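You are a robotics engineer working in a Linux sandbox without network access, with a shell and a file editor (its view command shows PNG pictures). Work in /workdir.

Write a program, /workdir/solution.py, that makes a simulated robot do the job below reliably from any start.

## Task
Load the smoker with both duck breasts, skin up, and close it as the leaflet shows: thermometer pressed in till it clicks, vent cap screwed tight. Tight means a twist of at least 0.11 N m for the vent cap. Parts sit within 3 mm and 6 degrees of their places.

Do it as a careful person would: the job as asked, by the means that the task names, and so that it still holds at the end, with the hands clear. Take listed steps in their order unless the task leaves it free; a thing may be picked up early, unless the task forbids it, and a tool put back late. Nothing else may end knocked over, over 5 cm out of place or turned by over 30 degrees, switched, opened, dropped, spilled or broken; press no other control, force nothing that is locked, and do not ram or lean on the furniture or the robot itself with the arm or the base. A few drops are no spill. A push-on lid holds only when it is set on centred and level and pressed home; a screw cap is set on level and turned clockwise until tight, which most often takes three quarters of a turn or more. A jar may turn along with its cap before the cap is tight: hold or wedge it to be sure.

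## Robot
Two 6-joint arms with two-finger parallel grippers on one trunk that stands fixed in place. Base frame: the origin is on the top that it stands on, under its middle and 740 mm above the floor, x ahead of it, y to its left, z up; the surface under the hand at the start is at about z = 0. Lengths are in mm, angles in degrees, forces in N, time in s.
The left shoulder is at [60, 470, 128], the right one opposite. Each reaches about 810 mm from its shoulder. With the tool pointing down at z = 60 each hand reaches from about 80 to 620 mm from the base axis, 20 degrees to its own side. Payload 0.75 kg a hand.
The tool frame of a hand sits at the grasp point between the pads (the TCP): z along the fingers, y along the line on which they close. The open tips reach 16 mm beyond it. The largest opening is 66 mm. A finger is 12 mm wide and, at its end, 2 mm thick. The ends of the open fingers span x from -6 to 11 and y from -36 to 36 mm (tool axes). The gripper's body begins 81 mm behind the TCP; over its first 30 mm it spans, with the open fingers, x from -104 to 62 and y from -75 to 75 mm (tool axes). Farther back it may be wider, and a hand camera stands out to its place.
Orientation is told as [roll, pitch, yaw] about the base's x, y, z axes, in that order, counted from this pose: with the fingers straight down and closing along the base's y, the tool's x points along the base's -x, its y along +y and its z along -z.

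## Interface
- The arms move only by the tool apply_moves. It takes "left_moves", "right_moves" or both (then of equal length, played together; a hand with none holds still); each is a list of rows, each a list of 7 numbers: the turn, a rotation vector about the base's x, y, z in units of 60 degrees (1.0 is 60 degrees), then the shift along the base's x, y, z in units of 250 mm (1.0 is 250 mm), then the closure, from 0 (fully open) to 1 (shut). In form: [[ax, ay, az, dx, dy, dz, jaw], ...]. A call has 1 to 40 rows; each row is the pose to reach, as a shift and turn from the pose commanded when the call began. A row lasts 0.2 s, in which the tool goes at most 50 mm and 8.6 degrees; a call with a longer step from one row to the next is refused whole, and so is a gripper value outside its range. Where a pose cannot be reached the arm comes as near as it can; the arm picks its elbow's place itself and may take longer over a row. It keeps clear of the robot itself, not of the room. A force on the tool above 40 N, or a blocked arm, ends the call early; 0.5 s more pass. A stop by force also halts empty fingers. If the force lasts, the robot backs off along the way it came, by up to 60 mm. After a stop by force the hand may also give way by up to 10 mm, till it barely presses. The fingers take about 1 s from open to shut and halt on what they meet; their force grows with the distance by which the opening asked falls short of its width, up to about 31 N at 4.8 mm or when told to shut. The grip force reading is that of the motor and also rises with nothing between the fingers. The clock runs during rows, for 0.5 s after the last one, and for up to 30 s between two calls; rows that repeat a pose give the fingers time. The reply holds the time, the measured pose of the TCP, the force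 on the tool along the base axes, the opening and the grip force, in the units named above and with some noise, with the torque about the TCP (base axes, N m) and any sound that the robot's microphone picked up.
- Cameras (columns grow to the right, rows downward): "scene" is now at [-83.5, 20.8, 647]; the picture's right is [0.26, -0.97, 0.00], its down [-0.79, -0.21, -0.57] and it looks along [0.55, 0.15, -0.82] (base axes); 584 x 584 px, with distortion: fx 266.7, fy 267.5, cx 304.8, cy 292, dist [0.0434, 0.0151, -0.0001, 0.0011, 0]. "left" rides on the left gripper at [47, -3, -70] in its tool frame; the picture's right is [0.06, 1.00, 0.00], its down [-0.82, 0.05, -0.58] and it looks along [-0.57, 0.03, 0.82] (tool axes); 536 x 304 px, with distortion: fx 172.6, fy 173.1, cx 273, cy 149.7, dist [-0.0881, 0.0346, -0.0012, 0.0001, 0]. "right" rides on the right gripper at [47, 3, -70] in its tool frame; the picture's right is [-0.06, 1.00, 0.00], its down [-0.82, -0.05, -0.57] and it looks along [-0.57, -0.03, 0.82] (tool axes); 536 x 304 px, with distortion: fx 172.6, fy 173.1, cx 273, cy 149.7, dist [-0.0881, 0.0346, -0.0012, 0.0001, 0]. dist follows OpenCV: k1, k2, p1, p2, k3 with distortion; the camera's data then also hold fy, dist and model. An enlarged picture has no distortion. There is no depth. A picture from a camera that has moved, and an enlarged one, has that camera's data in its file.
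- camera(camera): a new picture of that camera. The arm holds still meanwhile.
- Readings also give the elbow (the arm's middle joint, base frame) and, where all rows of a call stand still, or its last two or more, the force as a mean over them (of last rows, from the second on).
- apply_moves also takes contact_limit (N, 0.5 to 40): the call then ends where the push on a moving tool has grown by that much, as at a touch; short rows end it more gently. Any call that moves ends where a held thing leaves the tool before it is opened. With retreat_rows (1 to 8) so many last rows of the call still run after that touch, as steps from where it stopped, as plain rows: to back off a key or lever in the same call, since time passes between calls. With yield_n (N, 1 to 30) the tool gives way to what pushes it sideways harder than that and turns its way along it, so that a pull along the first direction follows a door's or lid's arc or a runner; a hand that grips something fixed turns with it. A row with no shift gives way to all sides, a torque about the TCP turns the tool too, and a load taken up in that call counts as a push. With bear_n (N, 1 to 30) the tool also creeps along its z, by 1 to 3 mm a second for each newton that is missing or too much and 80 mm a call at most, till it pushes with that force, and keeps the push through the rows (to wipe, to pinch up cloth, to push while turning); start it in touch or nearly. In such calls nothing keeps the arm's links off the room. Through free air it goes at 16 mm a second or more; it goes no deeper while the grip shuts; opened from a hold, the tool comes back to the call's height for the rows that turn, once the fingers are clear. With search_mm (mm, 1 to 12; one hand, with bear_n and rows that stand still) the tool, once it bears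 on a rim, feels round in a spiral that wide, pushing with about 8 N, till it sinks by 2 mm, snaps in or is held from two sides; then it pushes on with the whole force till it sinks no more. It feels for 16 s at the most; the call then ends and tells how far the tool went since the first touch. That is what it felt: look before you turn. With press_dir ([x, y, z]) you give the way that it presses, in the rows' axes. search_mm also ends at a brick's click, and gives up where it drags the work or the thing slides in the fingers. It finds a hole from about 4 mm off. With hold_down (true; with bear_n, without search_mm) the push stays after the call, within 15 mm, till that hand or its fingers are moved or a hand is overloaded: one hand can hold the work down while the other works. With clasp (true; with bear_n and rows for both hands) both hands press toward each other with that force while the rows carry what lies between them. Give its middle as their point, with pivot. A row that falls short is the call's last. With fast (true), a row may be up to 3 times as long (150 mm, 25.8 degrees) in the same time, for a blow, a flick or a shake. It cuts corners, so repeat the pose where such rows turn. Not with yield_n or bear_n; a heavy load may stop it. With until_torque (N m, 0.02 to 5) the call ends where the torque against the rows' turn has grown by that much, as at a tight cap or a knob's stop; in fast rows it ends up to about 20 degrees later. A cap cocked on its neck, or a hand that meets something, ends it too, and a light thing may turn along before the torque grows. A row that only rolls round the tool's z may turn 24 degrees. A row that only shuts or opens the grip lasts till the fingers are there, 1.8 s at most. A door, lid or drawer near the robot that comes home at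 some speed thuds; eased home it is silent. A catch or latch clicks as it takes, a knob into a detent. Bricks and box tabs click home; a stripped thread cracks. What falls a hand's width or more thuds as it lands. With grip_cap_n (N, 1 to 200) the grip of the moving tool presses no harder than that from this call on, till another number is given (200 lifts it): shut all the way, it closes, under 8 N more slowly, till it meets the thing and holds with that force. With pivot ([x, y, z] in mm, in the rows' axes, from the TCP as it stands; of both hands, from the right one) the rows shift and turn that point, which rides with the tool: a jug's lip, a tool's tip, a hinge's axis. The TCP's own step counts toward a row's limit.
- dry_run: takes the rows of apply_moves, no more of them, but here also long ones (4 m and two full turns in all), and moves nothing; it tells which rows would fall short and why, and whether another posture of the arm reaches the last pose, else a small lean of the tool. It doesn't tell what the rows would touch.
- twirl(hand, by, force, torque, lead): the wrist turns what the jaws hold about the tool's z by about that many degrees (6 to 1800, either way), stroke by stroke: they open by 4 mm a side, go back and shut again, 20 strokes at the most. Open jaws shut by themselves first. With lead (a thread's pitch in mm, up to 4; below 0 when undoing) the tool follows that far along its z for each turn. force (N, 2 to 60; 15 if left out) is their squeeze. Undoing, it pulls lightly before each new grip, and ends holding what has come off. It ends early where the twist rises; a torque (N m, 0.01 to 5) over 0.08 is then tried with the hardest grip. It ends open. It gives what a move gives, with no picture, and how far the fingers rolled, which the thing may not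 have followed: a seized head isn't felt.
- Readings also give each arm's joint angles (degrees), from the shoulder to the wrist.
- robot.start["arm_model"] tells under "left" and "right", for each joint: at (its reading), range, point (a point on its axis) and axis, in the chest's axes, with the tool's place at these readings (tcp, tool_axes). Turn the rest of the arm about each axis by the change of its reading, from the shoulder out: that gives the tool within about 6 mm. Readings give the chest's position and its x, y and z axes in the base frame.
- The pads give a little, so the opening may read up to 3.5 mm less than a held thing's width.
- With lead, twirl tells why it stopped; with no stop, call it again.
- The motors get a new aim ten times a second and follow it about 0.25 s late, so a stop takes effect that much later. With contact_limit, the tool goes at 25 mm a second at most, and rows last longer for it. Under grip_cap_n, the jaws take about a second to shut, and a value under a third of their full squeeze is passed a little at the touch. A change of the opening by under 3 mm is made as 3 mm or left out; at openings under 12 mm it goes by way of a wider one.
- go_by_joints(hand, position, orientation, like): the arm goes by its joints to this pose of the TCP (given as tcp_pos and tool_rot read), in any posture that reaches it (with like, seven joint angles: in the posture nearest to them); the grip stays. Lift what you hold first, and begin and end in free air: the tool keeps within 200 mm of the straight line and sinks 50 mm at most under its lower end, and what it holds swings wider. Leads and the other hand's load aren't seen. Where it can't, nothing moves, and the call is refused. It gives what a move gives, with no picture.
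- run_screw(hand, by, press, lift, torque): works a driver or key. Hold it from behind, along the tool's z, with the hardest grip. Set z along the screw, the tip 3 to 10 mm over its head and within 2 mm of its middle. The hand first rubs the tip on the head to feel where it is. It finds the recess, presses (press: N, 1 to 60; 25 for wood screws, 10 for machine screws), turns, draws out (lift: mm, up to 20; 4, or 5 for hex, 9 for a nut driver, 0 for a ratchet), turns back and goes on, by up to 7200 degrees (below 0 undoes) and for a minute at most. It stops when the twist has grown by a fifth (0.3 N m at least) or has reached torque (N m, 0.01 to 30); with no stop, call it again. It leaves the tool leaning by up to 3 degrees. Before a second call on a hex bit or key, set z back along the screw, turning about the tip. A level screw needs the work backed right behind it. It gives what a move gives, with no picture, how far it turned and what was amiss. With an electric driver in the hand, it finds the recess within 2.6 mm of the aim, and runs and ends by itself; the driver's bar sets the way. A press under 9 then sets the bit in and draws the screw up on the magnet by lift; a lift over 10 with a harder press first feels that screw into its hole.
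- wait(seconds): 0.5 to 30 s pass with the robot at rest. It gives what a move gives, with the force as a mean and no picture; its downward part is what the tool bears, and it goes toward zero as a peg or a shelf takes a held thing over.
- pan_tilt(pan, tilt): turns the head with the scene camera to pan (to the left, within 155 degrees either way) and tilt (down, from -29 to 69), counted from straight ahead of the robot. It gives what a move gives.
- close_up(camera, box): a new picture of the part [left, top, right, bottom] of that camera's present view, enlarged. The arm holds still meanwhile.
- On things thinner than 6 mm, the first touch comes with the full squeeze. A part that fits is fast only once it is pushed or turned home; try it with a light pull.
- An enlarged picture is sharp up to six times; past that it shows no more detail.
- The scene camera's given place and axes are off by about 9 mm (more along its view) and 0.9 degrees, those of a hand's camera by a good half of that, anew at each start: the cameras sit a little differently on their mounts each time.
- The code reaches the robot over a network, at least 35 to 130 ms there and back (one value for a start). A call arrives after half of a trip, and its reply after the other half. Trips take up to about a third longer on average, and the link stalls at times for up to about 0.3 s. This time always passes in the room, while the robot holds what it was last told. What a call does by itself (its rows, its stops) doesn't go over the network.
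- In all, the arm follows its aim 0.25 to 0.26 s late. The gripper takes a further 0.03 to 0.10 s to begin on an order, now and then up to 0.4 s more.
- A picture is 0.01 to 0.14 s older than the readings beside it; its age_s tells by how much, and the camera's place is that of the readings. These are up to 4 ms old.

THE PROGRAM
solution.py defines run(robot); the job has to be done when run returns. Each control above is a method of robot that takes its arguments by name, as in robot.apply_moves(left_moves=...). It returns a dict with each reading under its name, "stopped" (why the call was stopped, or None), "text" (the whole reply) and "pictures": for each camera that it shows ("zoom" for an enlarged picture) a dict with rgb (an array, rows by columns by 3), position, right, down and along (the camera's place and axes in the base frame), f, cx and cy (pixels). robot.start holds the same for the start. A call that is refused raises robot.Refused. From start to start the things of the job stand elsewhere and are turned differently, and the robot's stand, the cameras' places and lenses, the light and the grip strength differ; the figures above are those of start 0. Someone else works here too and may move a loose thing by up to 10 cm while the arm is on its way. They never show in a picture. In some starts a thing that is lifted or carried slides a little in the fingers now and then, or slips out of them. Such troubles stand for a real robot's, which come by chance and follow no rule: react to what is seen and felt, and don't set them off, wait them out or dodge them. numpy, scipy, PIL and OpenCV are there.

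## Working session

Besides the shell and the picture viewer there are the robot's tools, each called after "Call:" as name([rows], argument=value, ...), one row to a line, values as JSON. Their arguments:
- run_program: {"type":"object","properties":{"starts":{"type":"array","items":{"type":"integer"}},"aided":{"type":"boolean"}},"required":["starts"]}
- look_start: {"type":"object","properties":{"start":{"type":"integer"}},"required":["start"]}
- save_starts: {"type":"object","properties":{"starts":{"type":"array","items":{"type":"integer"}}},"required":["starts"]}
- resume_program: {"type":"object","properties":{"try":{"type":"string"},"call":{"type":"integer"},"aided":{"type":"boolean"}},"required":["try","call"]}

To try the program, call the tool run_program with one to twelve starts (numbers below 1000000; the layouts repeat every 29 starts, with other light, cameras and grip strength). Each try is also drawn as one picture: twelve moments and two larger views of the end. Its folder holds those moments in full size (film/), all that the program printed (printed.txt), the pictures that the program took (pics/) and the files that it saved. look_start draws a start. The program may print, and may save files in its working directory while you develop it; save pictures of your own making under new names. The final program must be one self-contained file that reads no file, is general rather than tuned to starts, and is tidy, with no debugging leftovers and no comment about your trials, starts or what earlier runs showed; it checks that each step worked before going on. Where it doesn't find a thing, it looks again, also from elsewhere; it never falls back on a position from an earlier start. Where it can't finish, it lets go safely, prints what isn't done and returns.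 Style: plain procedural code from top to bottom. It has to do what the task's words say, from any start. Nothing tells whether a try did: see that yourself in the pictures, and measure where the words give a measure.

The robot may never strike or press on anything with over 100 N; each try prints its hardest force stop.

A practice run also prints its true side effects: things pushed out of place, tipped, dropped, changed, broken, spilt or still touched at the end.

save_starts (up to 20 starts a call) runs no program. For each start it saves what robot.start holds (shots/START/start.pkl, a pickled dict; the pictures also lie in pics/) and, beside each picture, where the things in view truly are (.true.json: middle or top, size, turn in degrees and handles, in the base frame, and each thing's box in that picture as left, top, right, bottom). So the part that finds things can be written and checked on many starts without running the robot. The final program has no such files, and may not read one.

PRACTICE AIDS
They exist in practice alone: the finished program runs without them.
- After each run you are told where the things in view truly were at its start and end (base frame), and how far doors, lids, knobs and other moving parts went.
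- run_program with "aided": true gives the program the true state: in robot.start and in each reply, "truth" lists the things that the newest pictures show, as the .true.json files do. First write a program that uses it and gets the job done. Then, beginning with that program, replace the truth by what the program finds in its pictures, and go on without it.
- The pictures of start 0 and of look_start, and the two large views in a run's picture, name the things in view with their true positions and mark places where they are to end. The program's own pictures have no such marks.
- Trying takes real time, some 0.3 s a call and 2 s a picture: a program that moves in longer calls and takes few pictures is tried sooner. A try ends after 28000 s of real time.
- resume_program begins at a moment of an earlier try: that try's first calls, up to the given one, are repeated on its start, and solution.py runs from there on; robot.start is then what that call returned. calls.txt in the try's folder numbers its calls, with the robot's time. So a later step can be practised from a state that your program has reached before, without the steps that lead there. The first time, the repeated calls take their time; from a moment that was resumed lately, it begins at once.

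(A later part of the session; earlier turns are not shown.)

View /workdir/view/a.png

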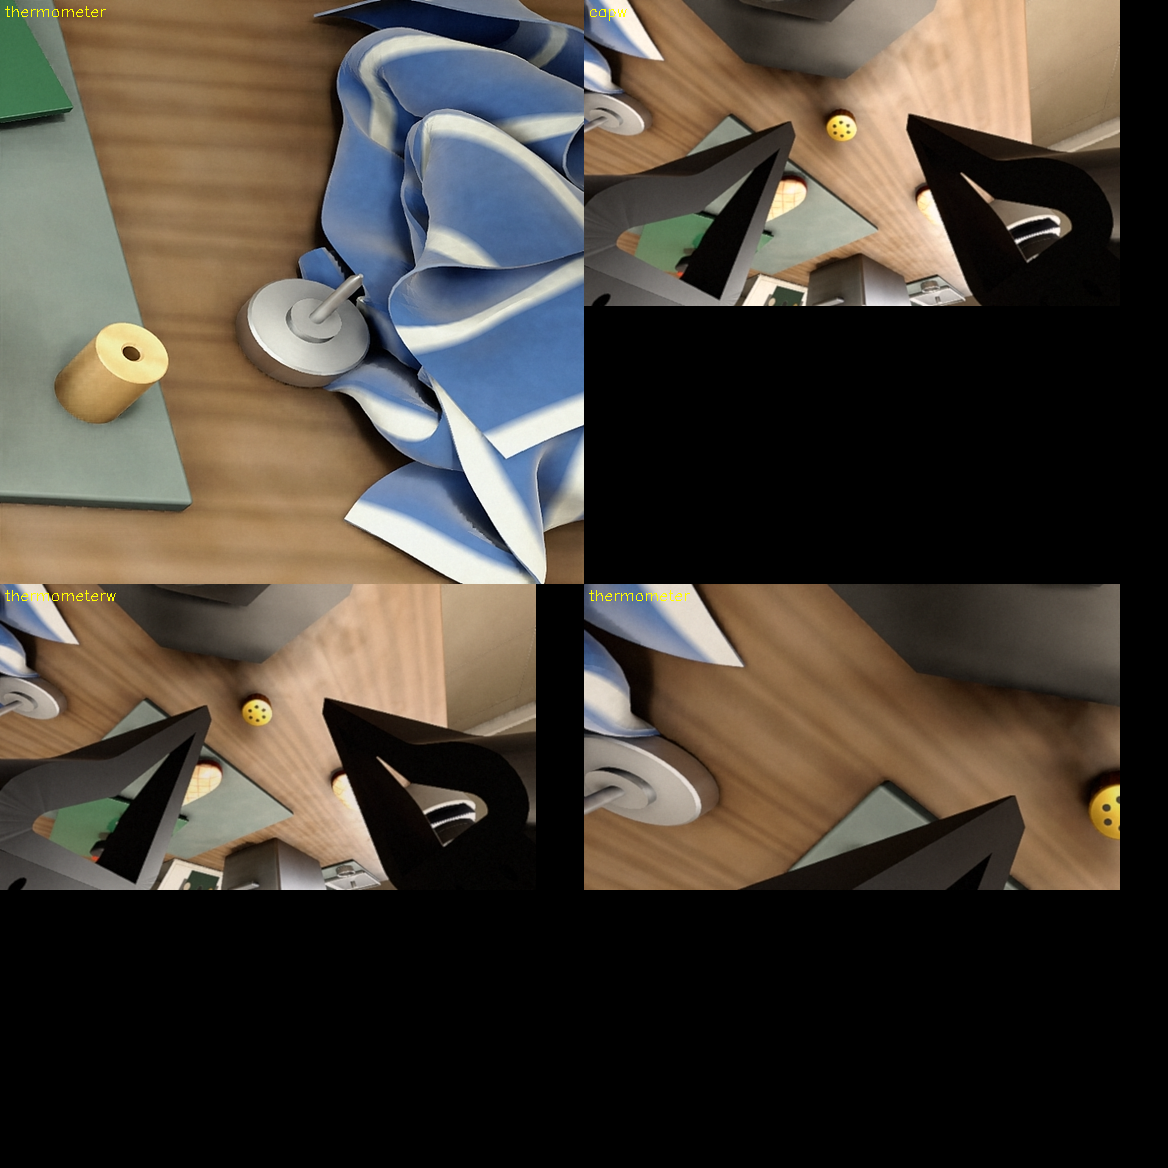

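```bash
cd /workdir/dev; cat exp10.py; ls ../runs | tail -30; for d in ../runs/022*; do echo $d; grep -v "see#" $d/log.txt | cut -c1-170 | tail -48; done; grep -l dry_run ../runs/*/calls.txt
```

```text
from harness import *
import traceback
def run(robot):
  out=[]
  try:
    begin(robot)
    for h in HANDS: home(h)
    h='left'; set_jaw(h,0)
    for (x,y),lean in(((160,60),0),((170,-70),25),((160,60),30),((160,90),-15)):
        a=np.degrees(np.arctan2(y-470,x-60)); B=shift(x,y,16)@turn(z=a)
        def pose(dr,dz): return B@shift(dr,0,dz)@turn(y=-lean)@DOWN
        travel(h,pose(0,90)); glide(h,pose(0,2),free=False)
        for depth in(20,36):
            for dr in [0,-15,-30,-40,-48,-56,-64,-30,0,15,30,40,48,56,64,30,0]:
                q=joints(h,pose(dr*(.6 if depth<30 else .8),-depth)); ok=send(h,[q+lag(h,q,np.zeros(6))],step=10)
                r=state['reply']; out.append((x,y,lean,depth,dr,state['drive'][h]['command'].copy(),state['q'][h].copy(),r[h+'_wrist_force'],r[h+'_moment'],ok))
                if not ok: break
        glide(h,pose(0,90),free=False)
    park(h)
  except Exception: pr(traceback.format_exc())
  pickle.dump(out,open('out.pkl','wb'))
014_start128
014_start140
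014_start88
014_start99
015_start100
016_start1
016_start16
016_start24
017_start100
017_start140
017_start99
018_start100
018_start140
018_start99
019_start100
020_start100
021_start100
022_start100
023_start145
023_start147
023_start152
023_start155
023_start159
023_start162
023_start164
023_start165
023_start166
023_start170
023_start171
023_start172
../runs/022_start100
   ? 1.06 times; it has an f, cx and cy of its own
start r 605.6 z 142.1 lean 26.1 dq 1.5 0.2 0.3 Fr 9.3 Fz 10.1 [([482.0, 37.0, 117.0], 3)] [] 
   ? 1.06 times; it has an f, cx and cy of its own
2.5 0.6 0.4 r 605.0 z 137.1 lean 25.4 dq 2.0 0.7 0.1 Fr -7.4 Fz 4.9 [([481.0, 37.0, 112.0], 2)] [] 
   ? 1.06 times; it has an f, cx and cy of its own
2.5 0.6 0.6 r 604.6 z 136.0 lean 25.2 dq 2.4 0.6 0.5 Fr -2.3 Fz 11.4 [([481.0, 37.0, 111.0], 2)] [] 
   ? 1.06 times; it has an f, cx and cy of its own
2.5 0.6 0.5 r 604.6 z 135.8 lean 25.2 dq 2.5 0.6 0.6 Fr 2.5 Fz 13.2 [([481.0, 37.0, 111.0], 1)] [] 
   ? 1.06 times; it has an f, cx and cy of its own
3.5 0.9 0.5 r 604.5 z 133.9 lean 25.0 dq 3.3 0.9 0.5 Fr 0.3 Fz 17.6 [([481.0, 37.0, 109.0], 1)] [] 
   ? 1.06 times; it has an f, cx and cy of its own
3.5 0.9 0.9 r 603.9 z 133.4 lean 24.8 dq 3.5 0.9 0.7 Fr -12.2 Fz 14.1 [([481.0, 38.0, 109.0], 0)] [] 
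   ? 1.06 times; it has an f, cx and cy of its own
3.5 0.9 0.7 r 603.5 z 133.6 lean 24.7 dq 3.5 0.9 0.5 Fr -6.6 Fz 15.5 [([481.0, 38.0, 109.0], 0)] [] 
   ? 1.06 times; it has an f, cx and cy of its own
4.5 1.1 0.7 r 603.6 z 125.3 lean 24.0 dq 3.8 1.0 0.8 Fr 5.4 Fz 21.5 [([481.0, 38.0, 100.0], 0)] [] 
   ? heard: snap
   ? 1.06 times; it has an f, cx and cy of its own
4.5 1.1 1.1 r 603.3 z 121.6 lean 23.7 dq 4.3 0.9 1.3 Fr -3.2 Fz 19.5 [([481.0, 38.0, 97.0], 0)] [] 
   ? 1.06 times; it has an f, cx and cy of its own
4.5 1.1 0.9 r 603.4 z 121.5 lean 23.7 dq 4.5 1.2 0.9 Fr 6.5 Fz 26.4 [([481.0, 38.0, 97.0], 0)] [] 
   ? 1.06 times; it has an f, cx and cy of its own
6.0 1.5 0.9 r 603.5 z 121.4 lean 23.7 dq 6.0 1.5 0.9 Fr -5.2 Fz 33.2 [([481.0, 38.0, 97.0], 0)] [] 
   ? 1.06 times; it has an f, cx and cy of its own
6.0 1.5 1.5 r 603.5 z 121.5 lean 23.7 dq 6.0 1.5 1.5 Fr -16.4 Fz 24.8 [([481.0, 38.0, 97.0], 0)] [] 
   ? 1.06 times; it has an f, cx and cy of its own
6.0 1.5 1.2 r 603.5 z 121.4 lean 23.6 dq 5.9 1.7 1.0 Fr -15.4 Fz 26.0 [([481.0, 38.0, 97.0], 0)] [] 
   ? stops so far: 1, the hardest at 41 N
   ? stopped in row 3 (left hand): the force on the tool passed its limit at 41 N (the readings are from after the stop); the commanded pose is now the measured one
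   ? 1.06 times; it has an f, cx and cy of its own
7.5 1.9 1.1 r 603.8 z 122.0 lean 23.8 dq 1.6 0.5 0.1 Fr 4.7 Fz 1.6 [([481.0, 38.0, 97.0], 0)] [] stopped in row 3 (left hand): 
['stopped', 'text', 't', 'left_tcp_pos', 'left_tool_rot', 'left_wrist_force', 'left_moment', 'left_width', 'left_gripper_force', 'left_joint angles', 'left_elbow', 'right
   ? stops so far: 1, the hardest at 41 N
   ? 1.06 times; it has an f, cx and cy of its own
end r 603.0 z 176.7 lean 24.1 dq 2.0 0.6 -0.1 Fr -19.9 Fz -7.1 [([481.0, 38.0, 97.0], 0)] [] 
../runs/005_start0/calls.txt
```

```bash
cd /workdir/dev; cat exp9.py; grep -n -i -B1 -A3 "dry\|short" ../runs/005_start0/printed.txt | cut -c1-400 | head -40; cat t_plan.py; sed -n 1,60p ../runs/017_start100/log.txt | head -0; grep -c . ../runs/018*/log.txt; grep "Mz" ../runs/018_start99/log.txt | tail -22 | cut -c1-150
```

```text
from off import *
L=open('log.txt','w')
def f1(v): return ' '.join(f'{x:.1f}' for x in np.ravel(v))
RUN,T0,H='018_start100',172.1,'left'
def run(robot):
    D=pickle.load(open(f'/workdir/runs/{RUN}/drv.pkl','rb')); d=min(D,key=lambda d:abs(d[H][4]-T0))
    st=pickle.load(open('/workdir/shots/13/start.pkl','rb')); s=dict(robot.start); s['pictures']=st['pictures']
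    begin(types.SimpleNamespace(start=s)); state['robot']=robot
    for h in HANDS: state['drive'][h].update(command=d[h][0].copy(),sense=np.zeros(6),bias=np.zeros(6))
    state['drive'][H]['jaw']=1.0
    def odd(r):
        for l in r['text'].split('\n'):
            if not l.startswith(('left','right','chest','head pan','t:')): print('   ?',l[:200],file=L)
    def th():
        r=robot.close_up(camera='scene',box=[0,0,584,584])
        odd(r); return [(t['centre'],t['tilt']) for t in r['truth'] if 'therm' in t['name']]
    def rep(tag):
        r=state['reply']; odd(r); q=state['q'][H]; tip=carry(links(H,q)[2],np.array([8,0,16.])); o=unit(np.r_[tip[:2]-[60,470],0]); F=r[H+'_wrist_force']
        dq=state['drive'][H]['command']-q-lag(H,q,np.zeros(6))
        print(tag,'r %.1f z %.1f lean %.1f'%(norm(tip[:2]-[60,470]),tip[2],180-q[1]-q[2]-q[4]),'dq',f1(dq[[1,2,4]]),'Fr %.1f Fz %.1f'%(o@F,F[2]),th(),state['heard'],(r['stopped'] or '')[:30],file=L,flush=True)
    rep('start')
    q0=state['q'][H].copy()
    def push(a,b,c):
        q=state['q'][H]; ok=send(H,[q+lag(H,q,np.zeros(6))+[0,a,b,0,c,0]],step=8); rep('%.1f %.1f %.1f'%(a,b,c)); return ok and 'click' not in state['heard']
    for a in (2.5,3.5,4.5,6,7.5,8.5):
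        for c in(0.15,0.25,0.2):
            if not push(a,a*.25,a*c): break
        else: continue
        break
    print(list(state['reply']),file=L)
    q=state['q'][H]; send(H,[q,joints(H,shift(z=50)@links(H,q)[2])]); rep('end')
91-0.4605417251586914 1.95 times; it has an f, cx and cy of its own (306, 536, 3)
92:{'stopped': None, 'text': 'left hand would fall short: row 1, 2 (row 1: the arm is stretched; short by 50.0 mm and 0.0 degrees; no clear posture reaches the last pose from here)', 'left hand would fall short': 'row 1, 2 (row 1: the arm is stretched; short by 50.0 mm and 0.0 degrees; no clear posture reaches the last pose from here)', 'truth': [{'name': 'smoker pan', 'centre': [319.0, 218.0, 47.
93-t: 52.9
94-left_tcp_pos: [295.4, 214.4, 241.4]
95-left_tool_rot: [1.4, 0.9, -0.2]
from off import *
def setup(s):
    st=pickle.load(open(f'../shots/{s}/start.pkl','rb')); begin(types.SimpleNamespace(start=st))
    tr=json.load(open(glob.glob(f'../shots/{s}/pics/*scene*.true.json')[0]))['things']
    for n,t in truths(tr).items():
        T=truepose(t)
        if 30<t['tilt']<170: T=shift(*t['centre'])@turn(z=t['yaw'])@turn(x=t['tilt'])@shift(z=-25)
        set_part(n,T,np.ones(6))
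    return tr
if __name__=='__main__':
  for s in range(29):
    tr=setup(s); out=[]; t0=time.time()
    lf=([t for t in tr if 'leaflet' in t['name']]+[dict(centre=[],yaw=0)])[0]
    for n in PARTS[1:]:
        base=where(SEATS[kind_of(n)][0]); S=[base@x for x in seats(n)]
        ex=[0]*len(S)
        if n=='lid': ex=[min(strain(h,T@shift(VENT,0,45)@turn(z=a)@DOWN) for h in HANDS for a in(0,90,-90)) for T in S]
        w=best_ways(n,HANDS,grasps(kind_of(n)),list(zip(S,ex)))
        if w: c,h,g,k=w[0]; out.append(f"{n[:3]} {h[0]}{tilt_of(g@DOWN):.0f}")
        else: k=int(np.argmin(ex)); out.append(f"{n[:3]} ---")
        set_part(n,S[k],np.ones(6)); state['fitted'].add(n)
    print(s,*out,f'{time.time()-t0:.0f}s',lf['centre'][:2],lf['yaw'],sep=' | ')
../runs/018_start100/log.txt:570
../runs/018_start140/log.txt:566
../runs/018_start99/log.txt:547
[580]    R 271.1 42.8 115.9 F [-3.1, 8.3, -2.6] Mz 0.041 q5 -17.5 lag 0.56 w 0.0 2.1 
[581]    R 271.3 42.4 116.1 F [-1.3, 3.0, -0.2] Mz 0.037 q5 -9.6 lag 0.66 w 0.0 2.1 
[582]    R 271.5 42.5 116.0 F [-1.7, 3.2, 0.9] Mz 0.057 q5 -1.4 lag 0.47 w 0.0 1.7 
[583]    R 271.6 42.5 115.9 F [-0.8, 1.6, 1.2] Mz 0.010 q5 6.6 lag 0.50 w 0.0 2.2 
[584]    R 272.3 41.7 115.1 F [2.9, -5.0, 3.9] Mz 0.062 q5 14.3 lag 0.76 w 0.0 1.7 
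[584]    R 272.4 41.7 115.1 F [2.1, -3.6, 2.4] Mz -0.013 q5 22.3 lag 0.82 w 0.0 1.6 
[585]    R 272.7 41.5 115.1 F [4.0, -9.1, 6.4] Mz 0.031 q5 30.3 lag 0.74 w 0.0 1.9 
[586]    R 272.7 41.5 115.2 F [2.0, -2.8, 2.2] Mz 0.037 q5 38.3 lag 0.80 w 0.0 1.5 
[587]    R 273.0 41.2 114.9 F [3.9, -5.7, 4.8] Mz 0.003 q5 46.4 lag 0.69 w 0.0 1.0 
[587]    R 273.2 40.8 114.9 F [5.2, -11.1, 8.5] Mz -0.018 q5 54.5 lag 0.60 w 0.0 2.2 
[588]    R 273.3 40.6 115.0 F [4.0, -6.8, 5.1] Mz 0.024 q5 62.3 lag 0.80 w 0.0 1.6 
[589]    R 273.4 40.5 115.1 F [2.8, -5.7, 3.4] Mz -0.017 q5 70.3 lag 0.79 w 0.0 1.6 
[590]    R 273.5 40.4 115.0 F [7.2, -11.7, 9.1] Mz 0.033 q5 78.4 lag 0.65 w 0.0 1.8 
[590]    R 273.7 40.3 115.0 F [5.4, -10.5, 7.2] Mz 0.013 q5 86.3 lag 0.80 w 0.0 1.8 
[591]    R 273.8 40.3 115.0 F [7.1, -13.4, 7.2] Mz -0.005 q5 94.3 lag 0.76 w 0.0 1.9 
[592]    R 273.8 40.3 115.0 F [4.5, -7.5, 3.4] Mz -0.009 q5 102.3 lag 0.76 w 0.0 1.7 
[593]    R 273.7 40.3 115.0 F [4.7, -9.1, 5.9] Mz 0.017 q5 110.7 lag 0.33 w 0.0 2.1 
[593]    R 273.8 40.1 115.0 F [6.3, -12.5, 9.5] Mz 0.025 q5 118.8 lag 0.31 w 0.0 1.6 
[594]    R 273.7 40.0 115.0 F [3.2, -7.1, 3.6] Mz 0.031 q5 127.0 lag 0.07 w 0.0 1.7 
[595]    R 273.5 40.0 115.0 F [2.7, -7.1, 3.9] Mz 0.010 q5 135.0 lag 0.11 w 0.0 2.1 
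[596]    R 273.4 39.8 115.0 F [6.8, -13.2, 8.4] Mz -0.013 q5 143.2 lag -0.14 w 0.0 2.0 
[596]    R 273.2 39.5 115.0 F [6.2, -13.5, 8.4] Mz -0.002 q5 151.2 lag -0.09 w 0.0 1.7 
```

```bash
cd /workdir/runs; grep -h "STOP\|TEXT" 01[3-8]*/log.txt | sed 's/^\[[0-9]*\] *//' | cut -c1-190 | sed 's/[0-9.]\+/N/g' | sort | uniq -c | sort -rn | head -20; grep -l "thud" 01*/log.txt; grep -B6 -A12 "thud" $(grep -l "thud" 013*/log.txt | head -1) | cut -c1-140 | head -50; cat ../dev/exp3.py | head -60
```

```text
      4 STOP the arm has no room for the strokes
      4 STOP stopped in row N (left hand): the held thing left the tool; the commanded pose is now the measured one
      3 STOP stopped in row N (right hand): the force on the tool passed its limit at N N (the readings are from after the stop); the commanded pose is now the measured one
      1 TEXT right hand out of reach, approached as far as the arm can: row N (row N: joint N at its end (N is at the shoulder); short by N mm and N degrees)
      1 TEXT heard: thud
      1 STOP stopped in row N (right hand): the held thing left the tool; the commanded pose is now the measured one
      1 STOP stopped in row N (left hand): the force on the tool passed its limit at N N (the readings are from after the stop); the commanded pose is now the measured one
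013_start41/log.txt
[97]   see#30 l rack ok q0.64 n212 m0.8 d 0.1 -0.2 0.5 0.2 0.0 -0.6
[98]   see#31 l rack ok q0.61 n176 m0.6 d -0.0 0.9 0.3 0.2 -0.1 0.0
[103]   jaw l 0 -> 11.3 F33.1 moved 0.6 0.0 2.3
[104]   see#32 l rack ok q0.62 n153 m0.2 d -0.1 0.1 -0.1 0.4 -0.2 0.2
[104] take ['rack', 'left'] True
[107]   STOP stopped in row 9 (left hand): the held thing left the tool; the commanded pose is now the measured one
[107]   TEXT heard: thud
[114] put ['rack', 'pan'] False
[116]   jaw l 21 -> 21.1 F0.2 moved 0.1 -0.3 1.8
[120]   jaw l 66 -> 65.5 F0.1 moved 0.1 -0.5 -2.3
[120]   see#33 l pan ok q0.76 n117 m1.0 d -1.5 -0.3 -0.3 -0.1 0.3 0.1
[120]   see#33 l rack FAIL q0.26 n207 m2.3 d -0.6 -3.0 -2.3 -1.7 -0.5 0.4
[120]   off rack 0.5 68.6 0.5 xy 0.1 -0.5 F 
[120]   see#34 l pan ok q0.77 n108 m0.4 d 0.1 -0.1 0.0 -0.1 0.1 0.0
[120]   see#34 l rack FAIL q0.39 n245 m1.7 d 1.0 -3.3 -0.1 0.1 -0.1 0.4
[120]   off rack 0.2 4.4 0.4 xy 0.1 0.2 F 
[126]   see#35 s pan ok q0.68 n176 m0.5 d 0.0 0.0 0.1 0.0 -0.0 0.0
[126]   see#35 s rack FAIL q0.27 n216 m1.3 d 2.5 -0.4 -0.1 -0.1 0.1 0.7
[126]   off rack 0.2 4.4 0.4 xy 0.1 0.2 F 
from harness import *
from exp2 import show
import traceback
START=int(os.getcwd().split('start')[-1])
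def refresh(robot,only=None):
    r=robot.close_up(camera='scene',box=[0,0,584,584]); N[0]+=1; tr=truths(r['truth'])
    for n,t in tr.items():
        if only and kind_of(n)!=kind_of(only) or n in state['fitted']: continue
        set_part(n,truepose(t),[3,3,.3,.15,.15,2] if n=='pan' else [5,5,2,2,2,3])
def txt(r): pr('REPLY',' | '.join(l for l in r['text'].split('\n') if not l.startswith(('left_','chest','head','right_elbow','right_joint','truth')))[:700])
def run(robot):
  try:
    begin(robot); begin_motion()
    for h in HANDS: move(h,straight(where(h),shift(260,SHOULDER[h][1],290)@DOWN,40))
    for h in HANDS: calibrate_fingers(h)
    refresh(robot)
    pr(look('scene','pan')); c=where('pan')[:3,3]
    for h in HANDS:
        a=np.degrees(np.arctan2(*(c-SHOULDER[h])[1::-1]))
        for da,z in((0,200),(60,170)):
            travel(h,shift(c[0],c[1],z)@turn(z=a+da)@shift(x=-30)@DOWN); look(h,'pan')
        park(h)
    for n in (['tray','rack','duck1','duck2'] if (START//29)%2 else ['lid','cap','thermometer']):
      carrier=SEATS[kind_of(n)][0]
      for attempt in range(3):
        S=seats(n); TS=[where(carrier)@x for x in S]; ex=[0]*len(S)
        if n=='lid': ex=[min(strain('right',T@shift(VENT,0,45)@turn(z=a)@DOWN) for a in(0,90,-90)) for T in TS]
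        G=grasps(kind_of(n))
        if n=='cap': G=[g for g in G if g[1]==0]
        w=best_ways(n,HANDS,G,list(zip(TS,ex)))
        if not w: pr('no way',n); break
        c,h,g,k=w[0]; pr('WAY',n,h,c,tilt_of(g@DOWN))
        travel(h,where(n)@g@shift(z=-70))
        if not(look(h,n)[0] and take(n,h,g)):
            if n in state['held']: let_go(n)
            park(h); refresh(robot,n); continue
        if n in('lid','cap','thermometer','duck1'): show(n,h)
        ok=put(n,carrier,S[k])
        if n=='cap':
            for i in range(3):
                r=robot.twirl(hand=h,by=540,force=15,torque=0.16,lead=2.0); txt(r); note_reply(r); forget_command(h)
                set_part(n,where(carrier)@S[k],[1,1,2,1,1,1]); look(h,carrier,n); offset(n,where(carrier)@S[k])
                if 'twist' in r['text'] or 'tight' in r['text']: break
            state['held'][n]=h; state['poses'][n]=inv(where(h))@state['poses'][n]
        if n=='thermometer':
            for f in(8,16,30):
                send(h,[state['drive'][h]['command']]*8,bear_n=f); txt(state['reply']); forget_command(h); loosen(n,[1,1,3,1,1,1]); look(h,carrier,n); look('scene',carrier,n); offset(n,where(carrier)@S[k])
                if 'click' in state['reply']['text']: break
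        let_go(n); state['fitted'].add(n); set_jaw(h,66); look(h,carrier,n); offset(n,where(carrier)@S[k])
        if n in('tray','rack','duck1','duck2'): assume_level(n,carrier,S[k][2,3]); loosen(n,[1,1,0,0,0,1]); look(h,carrier,n); offset(n,where(carrier)@S[k])
        park(h); look('scene',carrier,n); offset(n,where(carrier)@S[k]); report(robot); break
  except Exception: pr(traceback.format_exc())
  dump()
```

```bash
cd /workdir/runs; grep -B3 -A2 "left the tool" 01[3-8]*/log.txt | cut -c1-150; ls -d 01[3-8]* | wc -l; grep -c "^.*take \[" 01[3-8]*/log.txt | tr '\n' ' '
```

```text
013_start41/log.txt-[103]   jaw l 0 -> 11.3 F33.1 moved 0.6 0.0 2.3
013_start41/log.txt-[104]   see#32 l rack ok q0.62 n153 m0.2 d -0.1 0.1 -0.1 0.4 -0.2 0.2
013_start41/log.txt-[104] take ['rack', 'left'] True
013_start41/log.txt:[107]   STOP stopped in row 9 (left hand): the held thing left the tool; the commanded pose is now the measured one
013_start41/log.txt-[107]   TEXT heard: thud
013_start41/log.txt-[114] put ['rack', 'pan'] False
--
013_start53/log.txt-[120]   jaw l 0 -> 11.2 F32.7 moved 0.7 -0.4 0.0
013_start53/log.txt-[121]   see#48 l rack ok q0.69 n118 m0.3 d -0.1 0.1 -0.1 0.3 -0.5 -0.1
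013_start53/log.txt-[121] take ['rack', 'left'] True
013_start53/log.txt:[132]   STOP stopped in row 1 (left hand): the held thing left the tool; the commanded pose is now the measured one
013_start53/log.txt-[132] put ['rack', 'pan'] False
013_start53/log.txt-[133]   jaw l 21 -> 21.0 F0.1 moved 0.2 -0.0 0.0
--
018_start100/log.txt-[406]    R 308.5 40.7 123.3 F [13.3, -12.1, -0.4] Mz 0.184 q5 91.5 lag 0.59 w 22.9 11.2 
018_start100/log.txt-[407]    R 309.2 40.7 123.5 F [13.2, -10.4, -3.2] Mz 0.168 q5 99.4 lag 0.65 w 19.8 10.3 
018_start100/log.txt-[408]    R 308.9 40.4 124.0 F [10.1, -5.3, -4.0] Mz 0.096 q5 107.6 lag 0.42 w 15.2 9.5 
018_start100/log.txt:[409]   STOP stopped in row 1 (left hand): the held thing left the tool; the commanded pose is now the measured one
018_start100/log.txt:[409]    R 308.8 39.6 125.0 F [1.9, -3.0, 0.6] Mz -0.031 q5 116.0 lag 0.00 w 1.6 2.2 stopped in row 1 (left hand): the held thing
018_start100/log.txt-[410]    R 309.1 39.6 125.3 F [-2.1, 2.5, -1.8] Mz 0.034 q5 123.9 lag 0.17 w 0.0 25.6 
018_start100/log.txt-[411]    R 309.3 39.7 125.5 F [-3.3, 5.6, -3.1] Mz 0.024 q5 131.6 lag 0.45 w 0.0 25.4 
--
018_start140/log.txt-[395]    R 245.6 10.4 118.3 F [-6.1, -4.1, 6.2] Mz 0.104 q5 73.7 lag 0.57 w 28.1 29.4 
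018_start140/log.txt-[396]    R 243.8 11.9 118.1 F [-7.3, -4.7, 2.6] Mz 0.113 q5 81.3 lag 0.99 w 26.7 28.5 
018_start140/log.txt-[397]    R 238.7 15.0 117.9 F [-9.4, 4.7, 2.1] Mz 0.049 q5 90.2 lag 0.09 w 19.1 16.8 
018_start140/log.txt:[398]   STOP stopped in row 1 (right hand): the held thing left the tool; the commanded pose is now the measured one
018_start140/log.txt:[398]    R 235.6 16.9 118.4 F [1.6, 1.4, 1.0] Mz -0.027 q5 91.5 lag 0.00 w 0.0 22.8 stopped in row 1 (right hand): the held thing
018_start140/log.txt-[399]    R 235.4 17.2 118.2 F [0.7, 2.9, 0.4] Mz 0.007 q5 99.0 lag 0.45 w 0.0 23.1 
018_start140/log.txt-[400]    R 234.6 17.8 118.2 F [-0.4, 2.9, 2.2] Mz 0.056 q5 107.3 lag 0.16 w 0.0 23.1 
--
018_start99/log.txt-[357]    R 280.7 44.9 124.9 F [10.1, -9.9, -0.3] Mz 0.126 q5 112.9 lag 0.30 w 23.7 5.7 
018_start99/log.txt-[358]    R 281.3 44.4 125.1 F [5.9, -1.4, -9.2] Mz 0.111 q5 121.2 lag 0.07 w 21.1 9.1 
018_start99/log.txt-[359]    R 280.4 44.2 125.8 F [8.6, -6.4, -0.3] Mz 0.180 q5 129.0 lag 0.21 w 17.6 10.2 
018_start99/log.txt:[361]   STOP stopped in row 1 (left hand): the held thing left the tool; the commanded pose is now the measured one
018_start99/log.txt:[361]    R 279.7 43.1 126.8 F [-3.6, 7.1, -3.4] Mz 0.012 q5 137.3 lag 0.00 w 10.9 1.2 stopped in row 1 (left hand): the held thing
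018_start99/log.txt-[362]    R 280.8 42.2 127.3 F [3.9, -7.3, 0.9] Mz 0.024 q5 144.9 lag 0.39 w 0.0 1.6 
018_start99/log.txt-[362]    R 280.9 41.7 127.3 F [3.9, -6.5, 1.3] Mz 0.057 q5 153.1 lag 0.25 w 0.0 1.8 
23
013_start41/log.txt:2 013_start45/log.txt:5 013_start53/log.txt:2 013_start70/log.txt:2 013_start74/log.txt:2 013_start82/log.txt:3 014_start100/log.txt:3 014_start103/log.txt:4 014_start111/log.txt:3 014_start128/log.txt:3 014_start140/log.txt:3 014_start88/log.txt:4 014_start99/log.txt:3 015_start100/log.txt:0 016_start1/log.txt:0 016_start16/log.txt:0 016_start24/log.txt:0 017_start100/log.txt:0 017_start140/log.txt:0 017_start99/log.txt:0 018_start100/log.txt:3 018_start140/log.txt:3 018_start99/log.txt:3 
```

```bash
cd /workdir/runs; sed -n '/WAY rack/,/put \[.rack/p' 013_start53/log.txt | cut -c1-130; sed -n '/WAY rack/,/put \[.rack/p' 013_start45/log.txt | cut -c1-130;  grep -n "rack\b" 013_start82/log.txt | head -3; sed -n '/WAY rack/,/put \[.rack/p' 013_start41/log.txt | head -3
```

```text
[108] WAY rack left 1.0542525404711525 12.780766203268831
[112]   see#45 l rack ok q0.65 n217 m1.0 d 1.3 1.3 2.1 -1.2 -0.0 0.2
[113]   jaw l 35 -> 34.8 F0.1 moved 2.1 -0.9 -0.0
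[116]   see#46 l rack ok q0.71 n169 m1.1 d -0.2 0.1 1.0 0.4 -0.2 -0.0
[117]   see#47 l rack ok q0.70 n145 m0.9 d -0.4 0.3 0.5 0.2 -0.2 0.0
[120]   jaw l 0 -> 11.2 F32.7 moved 0.7 -0.4 0.0
[121]   see#48 l rack ok q0.69 n118 m0.3 d -0.1 0.1 -0.1 0.3 -0.5 -0.1
[121] take ['rack', 'left'] True
[132]   STOP stopped in row 1 (left hand): the held thing left the tool; the commanded pose is now the measured one
[132] put ['rack', 'pan'] False
[85] WAY rack left 0.2535437125740733 0.0
[89]   see#39 l rack ok q0.62 n202 m1.3 d -0.9 -2.0 3.1 -0.4 -0.2 -0.2
[90]   jaw l 35 -> 35.8 F0.1 moved 1.2 0.4 -0.3
[93]   see#40 l rack ok q0.68 n168 m0.5 d -0.1 -0.0 0.7 0.0 0.0 0.0
[94]   see#41 l rack ok q0.68 n137 m1.2 d -0.2 -0.4 0.9 -0.0 0.1 -0.0
[96]   jaw l 0 -> 11.2 F33.1 moved 0.8 0.2 -1.4
[98]   see#42 l rack ok q0.68 n108 m0.5 d 0.6 0.3 -0.4 0.2 -0.3 -0.3
[98] take ['rack', 'left'] True
[107]   see#43 l pan ok q0.69 n60 m0.7 d -0.9 1.1 -0.1 0.2 0.2 -0.0
[107]   see#43 l rack ok q0.63 n109 m1.0 d 0.6 -0.2 -0.5 0.2 -0.3 0.1
[107]   see#44 s pan ok q0.72 n131 m0.5 d 0.1 0.0 0.1 -0.0 -0.0 0.0
[107]   see#44 s rack ok q0.66 n162 m2.7 d 0.5 -1.9 -0.1 0.3 0.5 0.4
[107]   off rack 0.5 68.1 0.9 xy -0.0 0.5 F [7.0, -9.9, 0.5]
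[113]   see#45 l pan FAIL q0.62 n16 m0.8 d 1.3 -0.7 0.3 -0.1 -0.2 0.0
[113]   see#45 l rack ok q0.68 n111 m3.6 d -0.6 0.0 -2.9 -0.1 -0.1 0.0
[113]   see#46 s pan ok q0.71 n111 m0.3 d 0.0 0.0 0.1 -0.0 -0.0 0.0
[113]   see#46 s rack ok q0.70 n139 m0.9 d 0.1 -0.8 0.3 -0.3 -0.1 -0.1
[113]   off rack 1.0 3.1 0.4 xy 0.3 1.0 F [7.8, -10.5, -4.3]
[120]   see#47 l pan ok q0.65 n22 m0.9 d 1.2 -0.2 0.5 -0.1 -0.2 0.0
[120]   see#47 l rack ok q0.69 n111 m0.5 d -0.1 0.1 -0.4 -0.1 0.1 0.0
[120]   see#48 s pan ok q0.73 n108 m0.6 d 0.1 0.0 0.1 0.0 0.0 0.0
[120]   see#48 s rack ok q0.70 n137 m2.0 d -0.9 -0.0 0.7 -0.1 -0.2 0.1
[120]   off rack 0.1 4.5 0.5 xy 0.0 -0.1 F [-7.1, 8.5, -3.8]
[122]   see#49 l pan FAIL q0.57 n15 m0.6 d 0.6 -0.4 0.1 -0.1 -0.1 -0.0
[122]   see#49 l rack ok q0.69 n113 m1.2 d 0.6 -0.1 -0.5 -0.2 -0.5 0.1
[122]   see#50 s pan ok q0.72 n111 m0.4 d 0.1 0.0 0.1 0.0 0.0 0.0
[122]   see#50 s rack ok q0.69 n138 m1.0 d -0.0 -0.3 0.1 0.0 0.1 -0.2
[122]   off rack 1.7 1.7 0.4 xy 1.3 -1.0 F [3.7, -4.1, 16.2]
[126]   see#51 l pan ok q0.63 n22 m1.1 d 1.4 -0.4 0.2 -0.1 -0.3 0.0
[126]   see#51 l rack ok q0.69 n112 m0.4 d -0.1 -0.1 -0.1 -0.2 0.1 0.1
[126]   see#52 s pan ok q0.71 n110 m0.7 d 0.1 0.0 0.1 -0.0 0.0 0.0
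[126]   see#52 s rack ok q0.66 n140 m1.5 d -0.7 -0.3 0.4 0.1 -0.2 -0.1
[126]   off rack 1.0 5.3 0.6 xy -0.4 1.0 F [-6.5, 9.5, -2.8]
[128]   see#53 l pan ok q0.62 n22 m0.6 d 0.2 -0.1 0.3 -0.0 -0.1 0.0
[128]   see#53 l rack ok q0.73 n113 m0.3 d 0.2 -0.1 -0.0 -0.0 0.0 0.0
[128]   see#54 s pan ok q0.72 n111 m0.6 d 0.1 0.0 0.1 -0.0 0.0 0.0
[128]   see#54 s rack ok q0.68 n141 m1.2 d -0.6 0.3 0.2 0.1 -0.0 0.0
[128]   off rack 0.5 4.2 0.6 xy 0.1 -0.5 F [-6.4, 9.0, -1.6]
[130]   see#55 l pan FAIL q0.55 n15 m0.5 d 0.5 -0.4 0.1 -0.1 -0.1 -0.0
[130]   see#55 l rack ok q0.66 n113 m1.6 d 1.0 -0.1 -0.2 -0.2 -0.8 0.2
[130]   see#56 s pan ok q0.69 n108 m0.3 d 0.0 0.0 0.1 0.0 -0.0 -0.0
[130]   see#56 s rack ok q0.67 n136 m1.1 d 0.0 -0.6 0.2 -0.1 0.0 -0.2
[130]   off rack 1.9 1.7 0.3 xy 0.9 -1.7 F [7.6, -10.3, 0.0]
[132]   see#57 l pan FAIL q0.53 n25 m0.9 d 1.0 -0.1 -0.0 -0.0 -0.2 0.0
[132]   see#57 l rack ok q0.65 n113 m0.6 d 0.0 -0.1 -0.0 -0.2 0.1 0.0
[132]   see#58 s pan ok q0.75 n109 m0.4 d 0.1 0.0 0.1 -0.0 -0.0 0.0
[132]   see#58 s rack ok q0.69 n136 m0.7 d -0.3 -0.5 0.0 -0.1 -0.0 -0.1
[132]   off rack 0.6 5.2 0.4 xy -0.2 0.5 F [-4.9, 5.9, -2.0]
[134]   see#59 l pan FAIL q0.55 n14 m0.7 d 0.8 -0.3 0.2 -0.1 -0.1 0.0
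[134]   see#59 l rack ok q0.64 n113 m1.0 d 0.5 -0.1 0.2 -0.2 -0.5 0.2
[134]   see#60 s pan ok q0.71 n110 m0.5 d 0.1 -0.0 0.1 0.0 0.0 0.0
[134]   see#60 s rack ok q0.69 n136 m0.7 d 0.1 -0.6 -0.2 -0.1 -0.0 -0.1
[134]   off rack 2.2 1.5 0.2 xy 1.9 -1.0 F [2.2, -3.1, 15.7]
[137]   see#61 l pan FAIL q0.45 n18 m0.8 d 0.9 0.2 -0.1 0.0 -0.1 0.0
[137]   see#61 l rack ok q0.66 n114 m0.5 d -0.3 0.0 -0.1 -0.1 0.4 -0.0
[137]   see#62 s pan ok q0.76 n108 m0.3 d 0.0 0.0 0.1 0.0 -0.0 -0.0
[137]   see#62 s rack ok q0.71 n136 m0.4 d -0.2 -0.3 0.1 0.0 -0.1 0.1
[137]   off rack 0.5 4.6 0.2 xy 0.1 0.5 F [5.4, -8.6, -4.8]
[139]   see#63 l pan FAIL q0.43 n14 m0.8 d 0.7 -0.2 -0.3 -0.0 -0.1 0.0
[139]   see#63 l rack ok q0.70 n114 m1.0 d 0.4 -0.2 -0.1 -0.2 -0.6 0.2
[139]   see#64 s pan ok q0.68 n108 m0.3 d 0.0 -0.0 0.0 0.0 -0.0 -0.0
[139]   see#64 s rack ok q0.67 n138 m1.0 d 0.4 -0.1 -0.1 -0.2 0.0 -0.3
[139]   off rack 0.8 1.3 0.2 xy 0.7 -0.4 F [-1.3, 0.4, 11.7]
[139] put ['rack', 'pan'] True
[90] WAY rack left 0.8724280623156175 10.000000000000012
[94]   see#29 l rack ok q0.62 n216 m1.1 d 0.8 5.2 0.8 -0.9 -0.0 1.0
[95]   jaw l 35 -> 35.1 F0.0 moved 2.0 -0.2 -0.5
```

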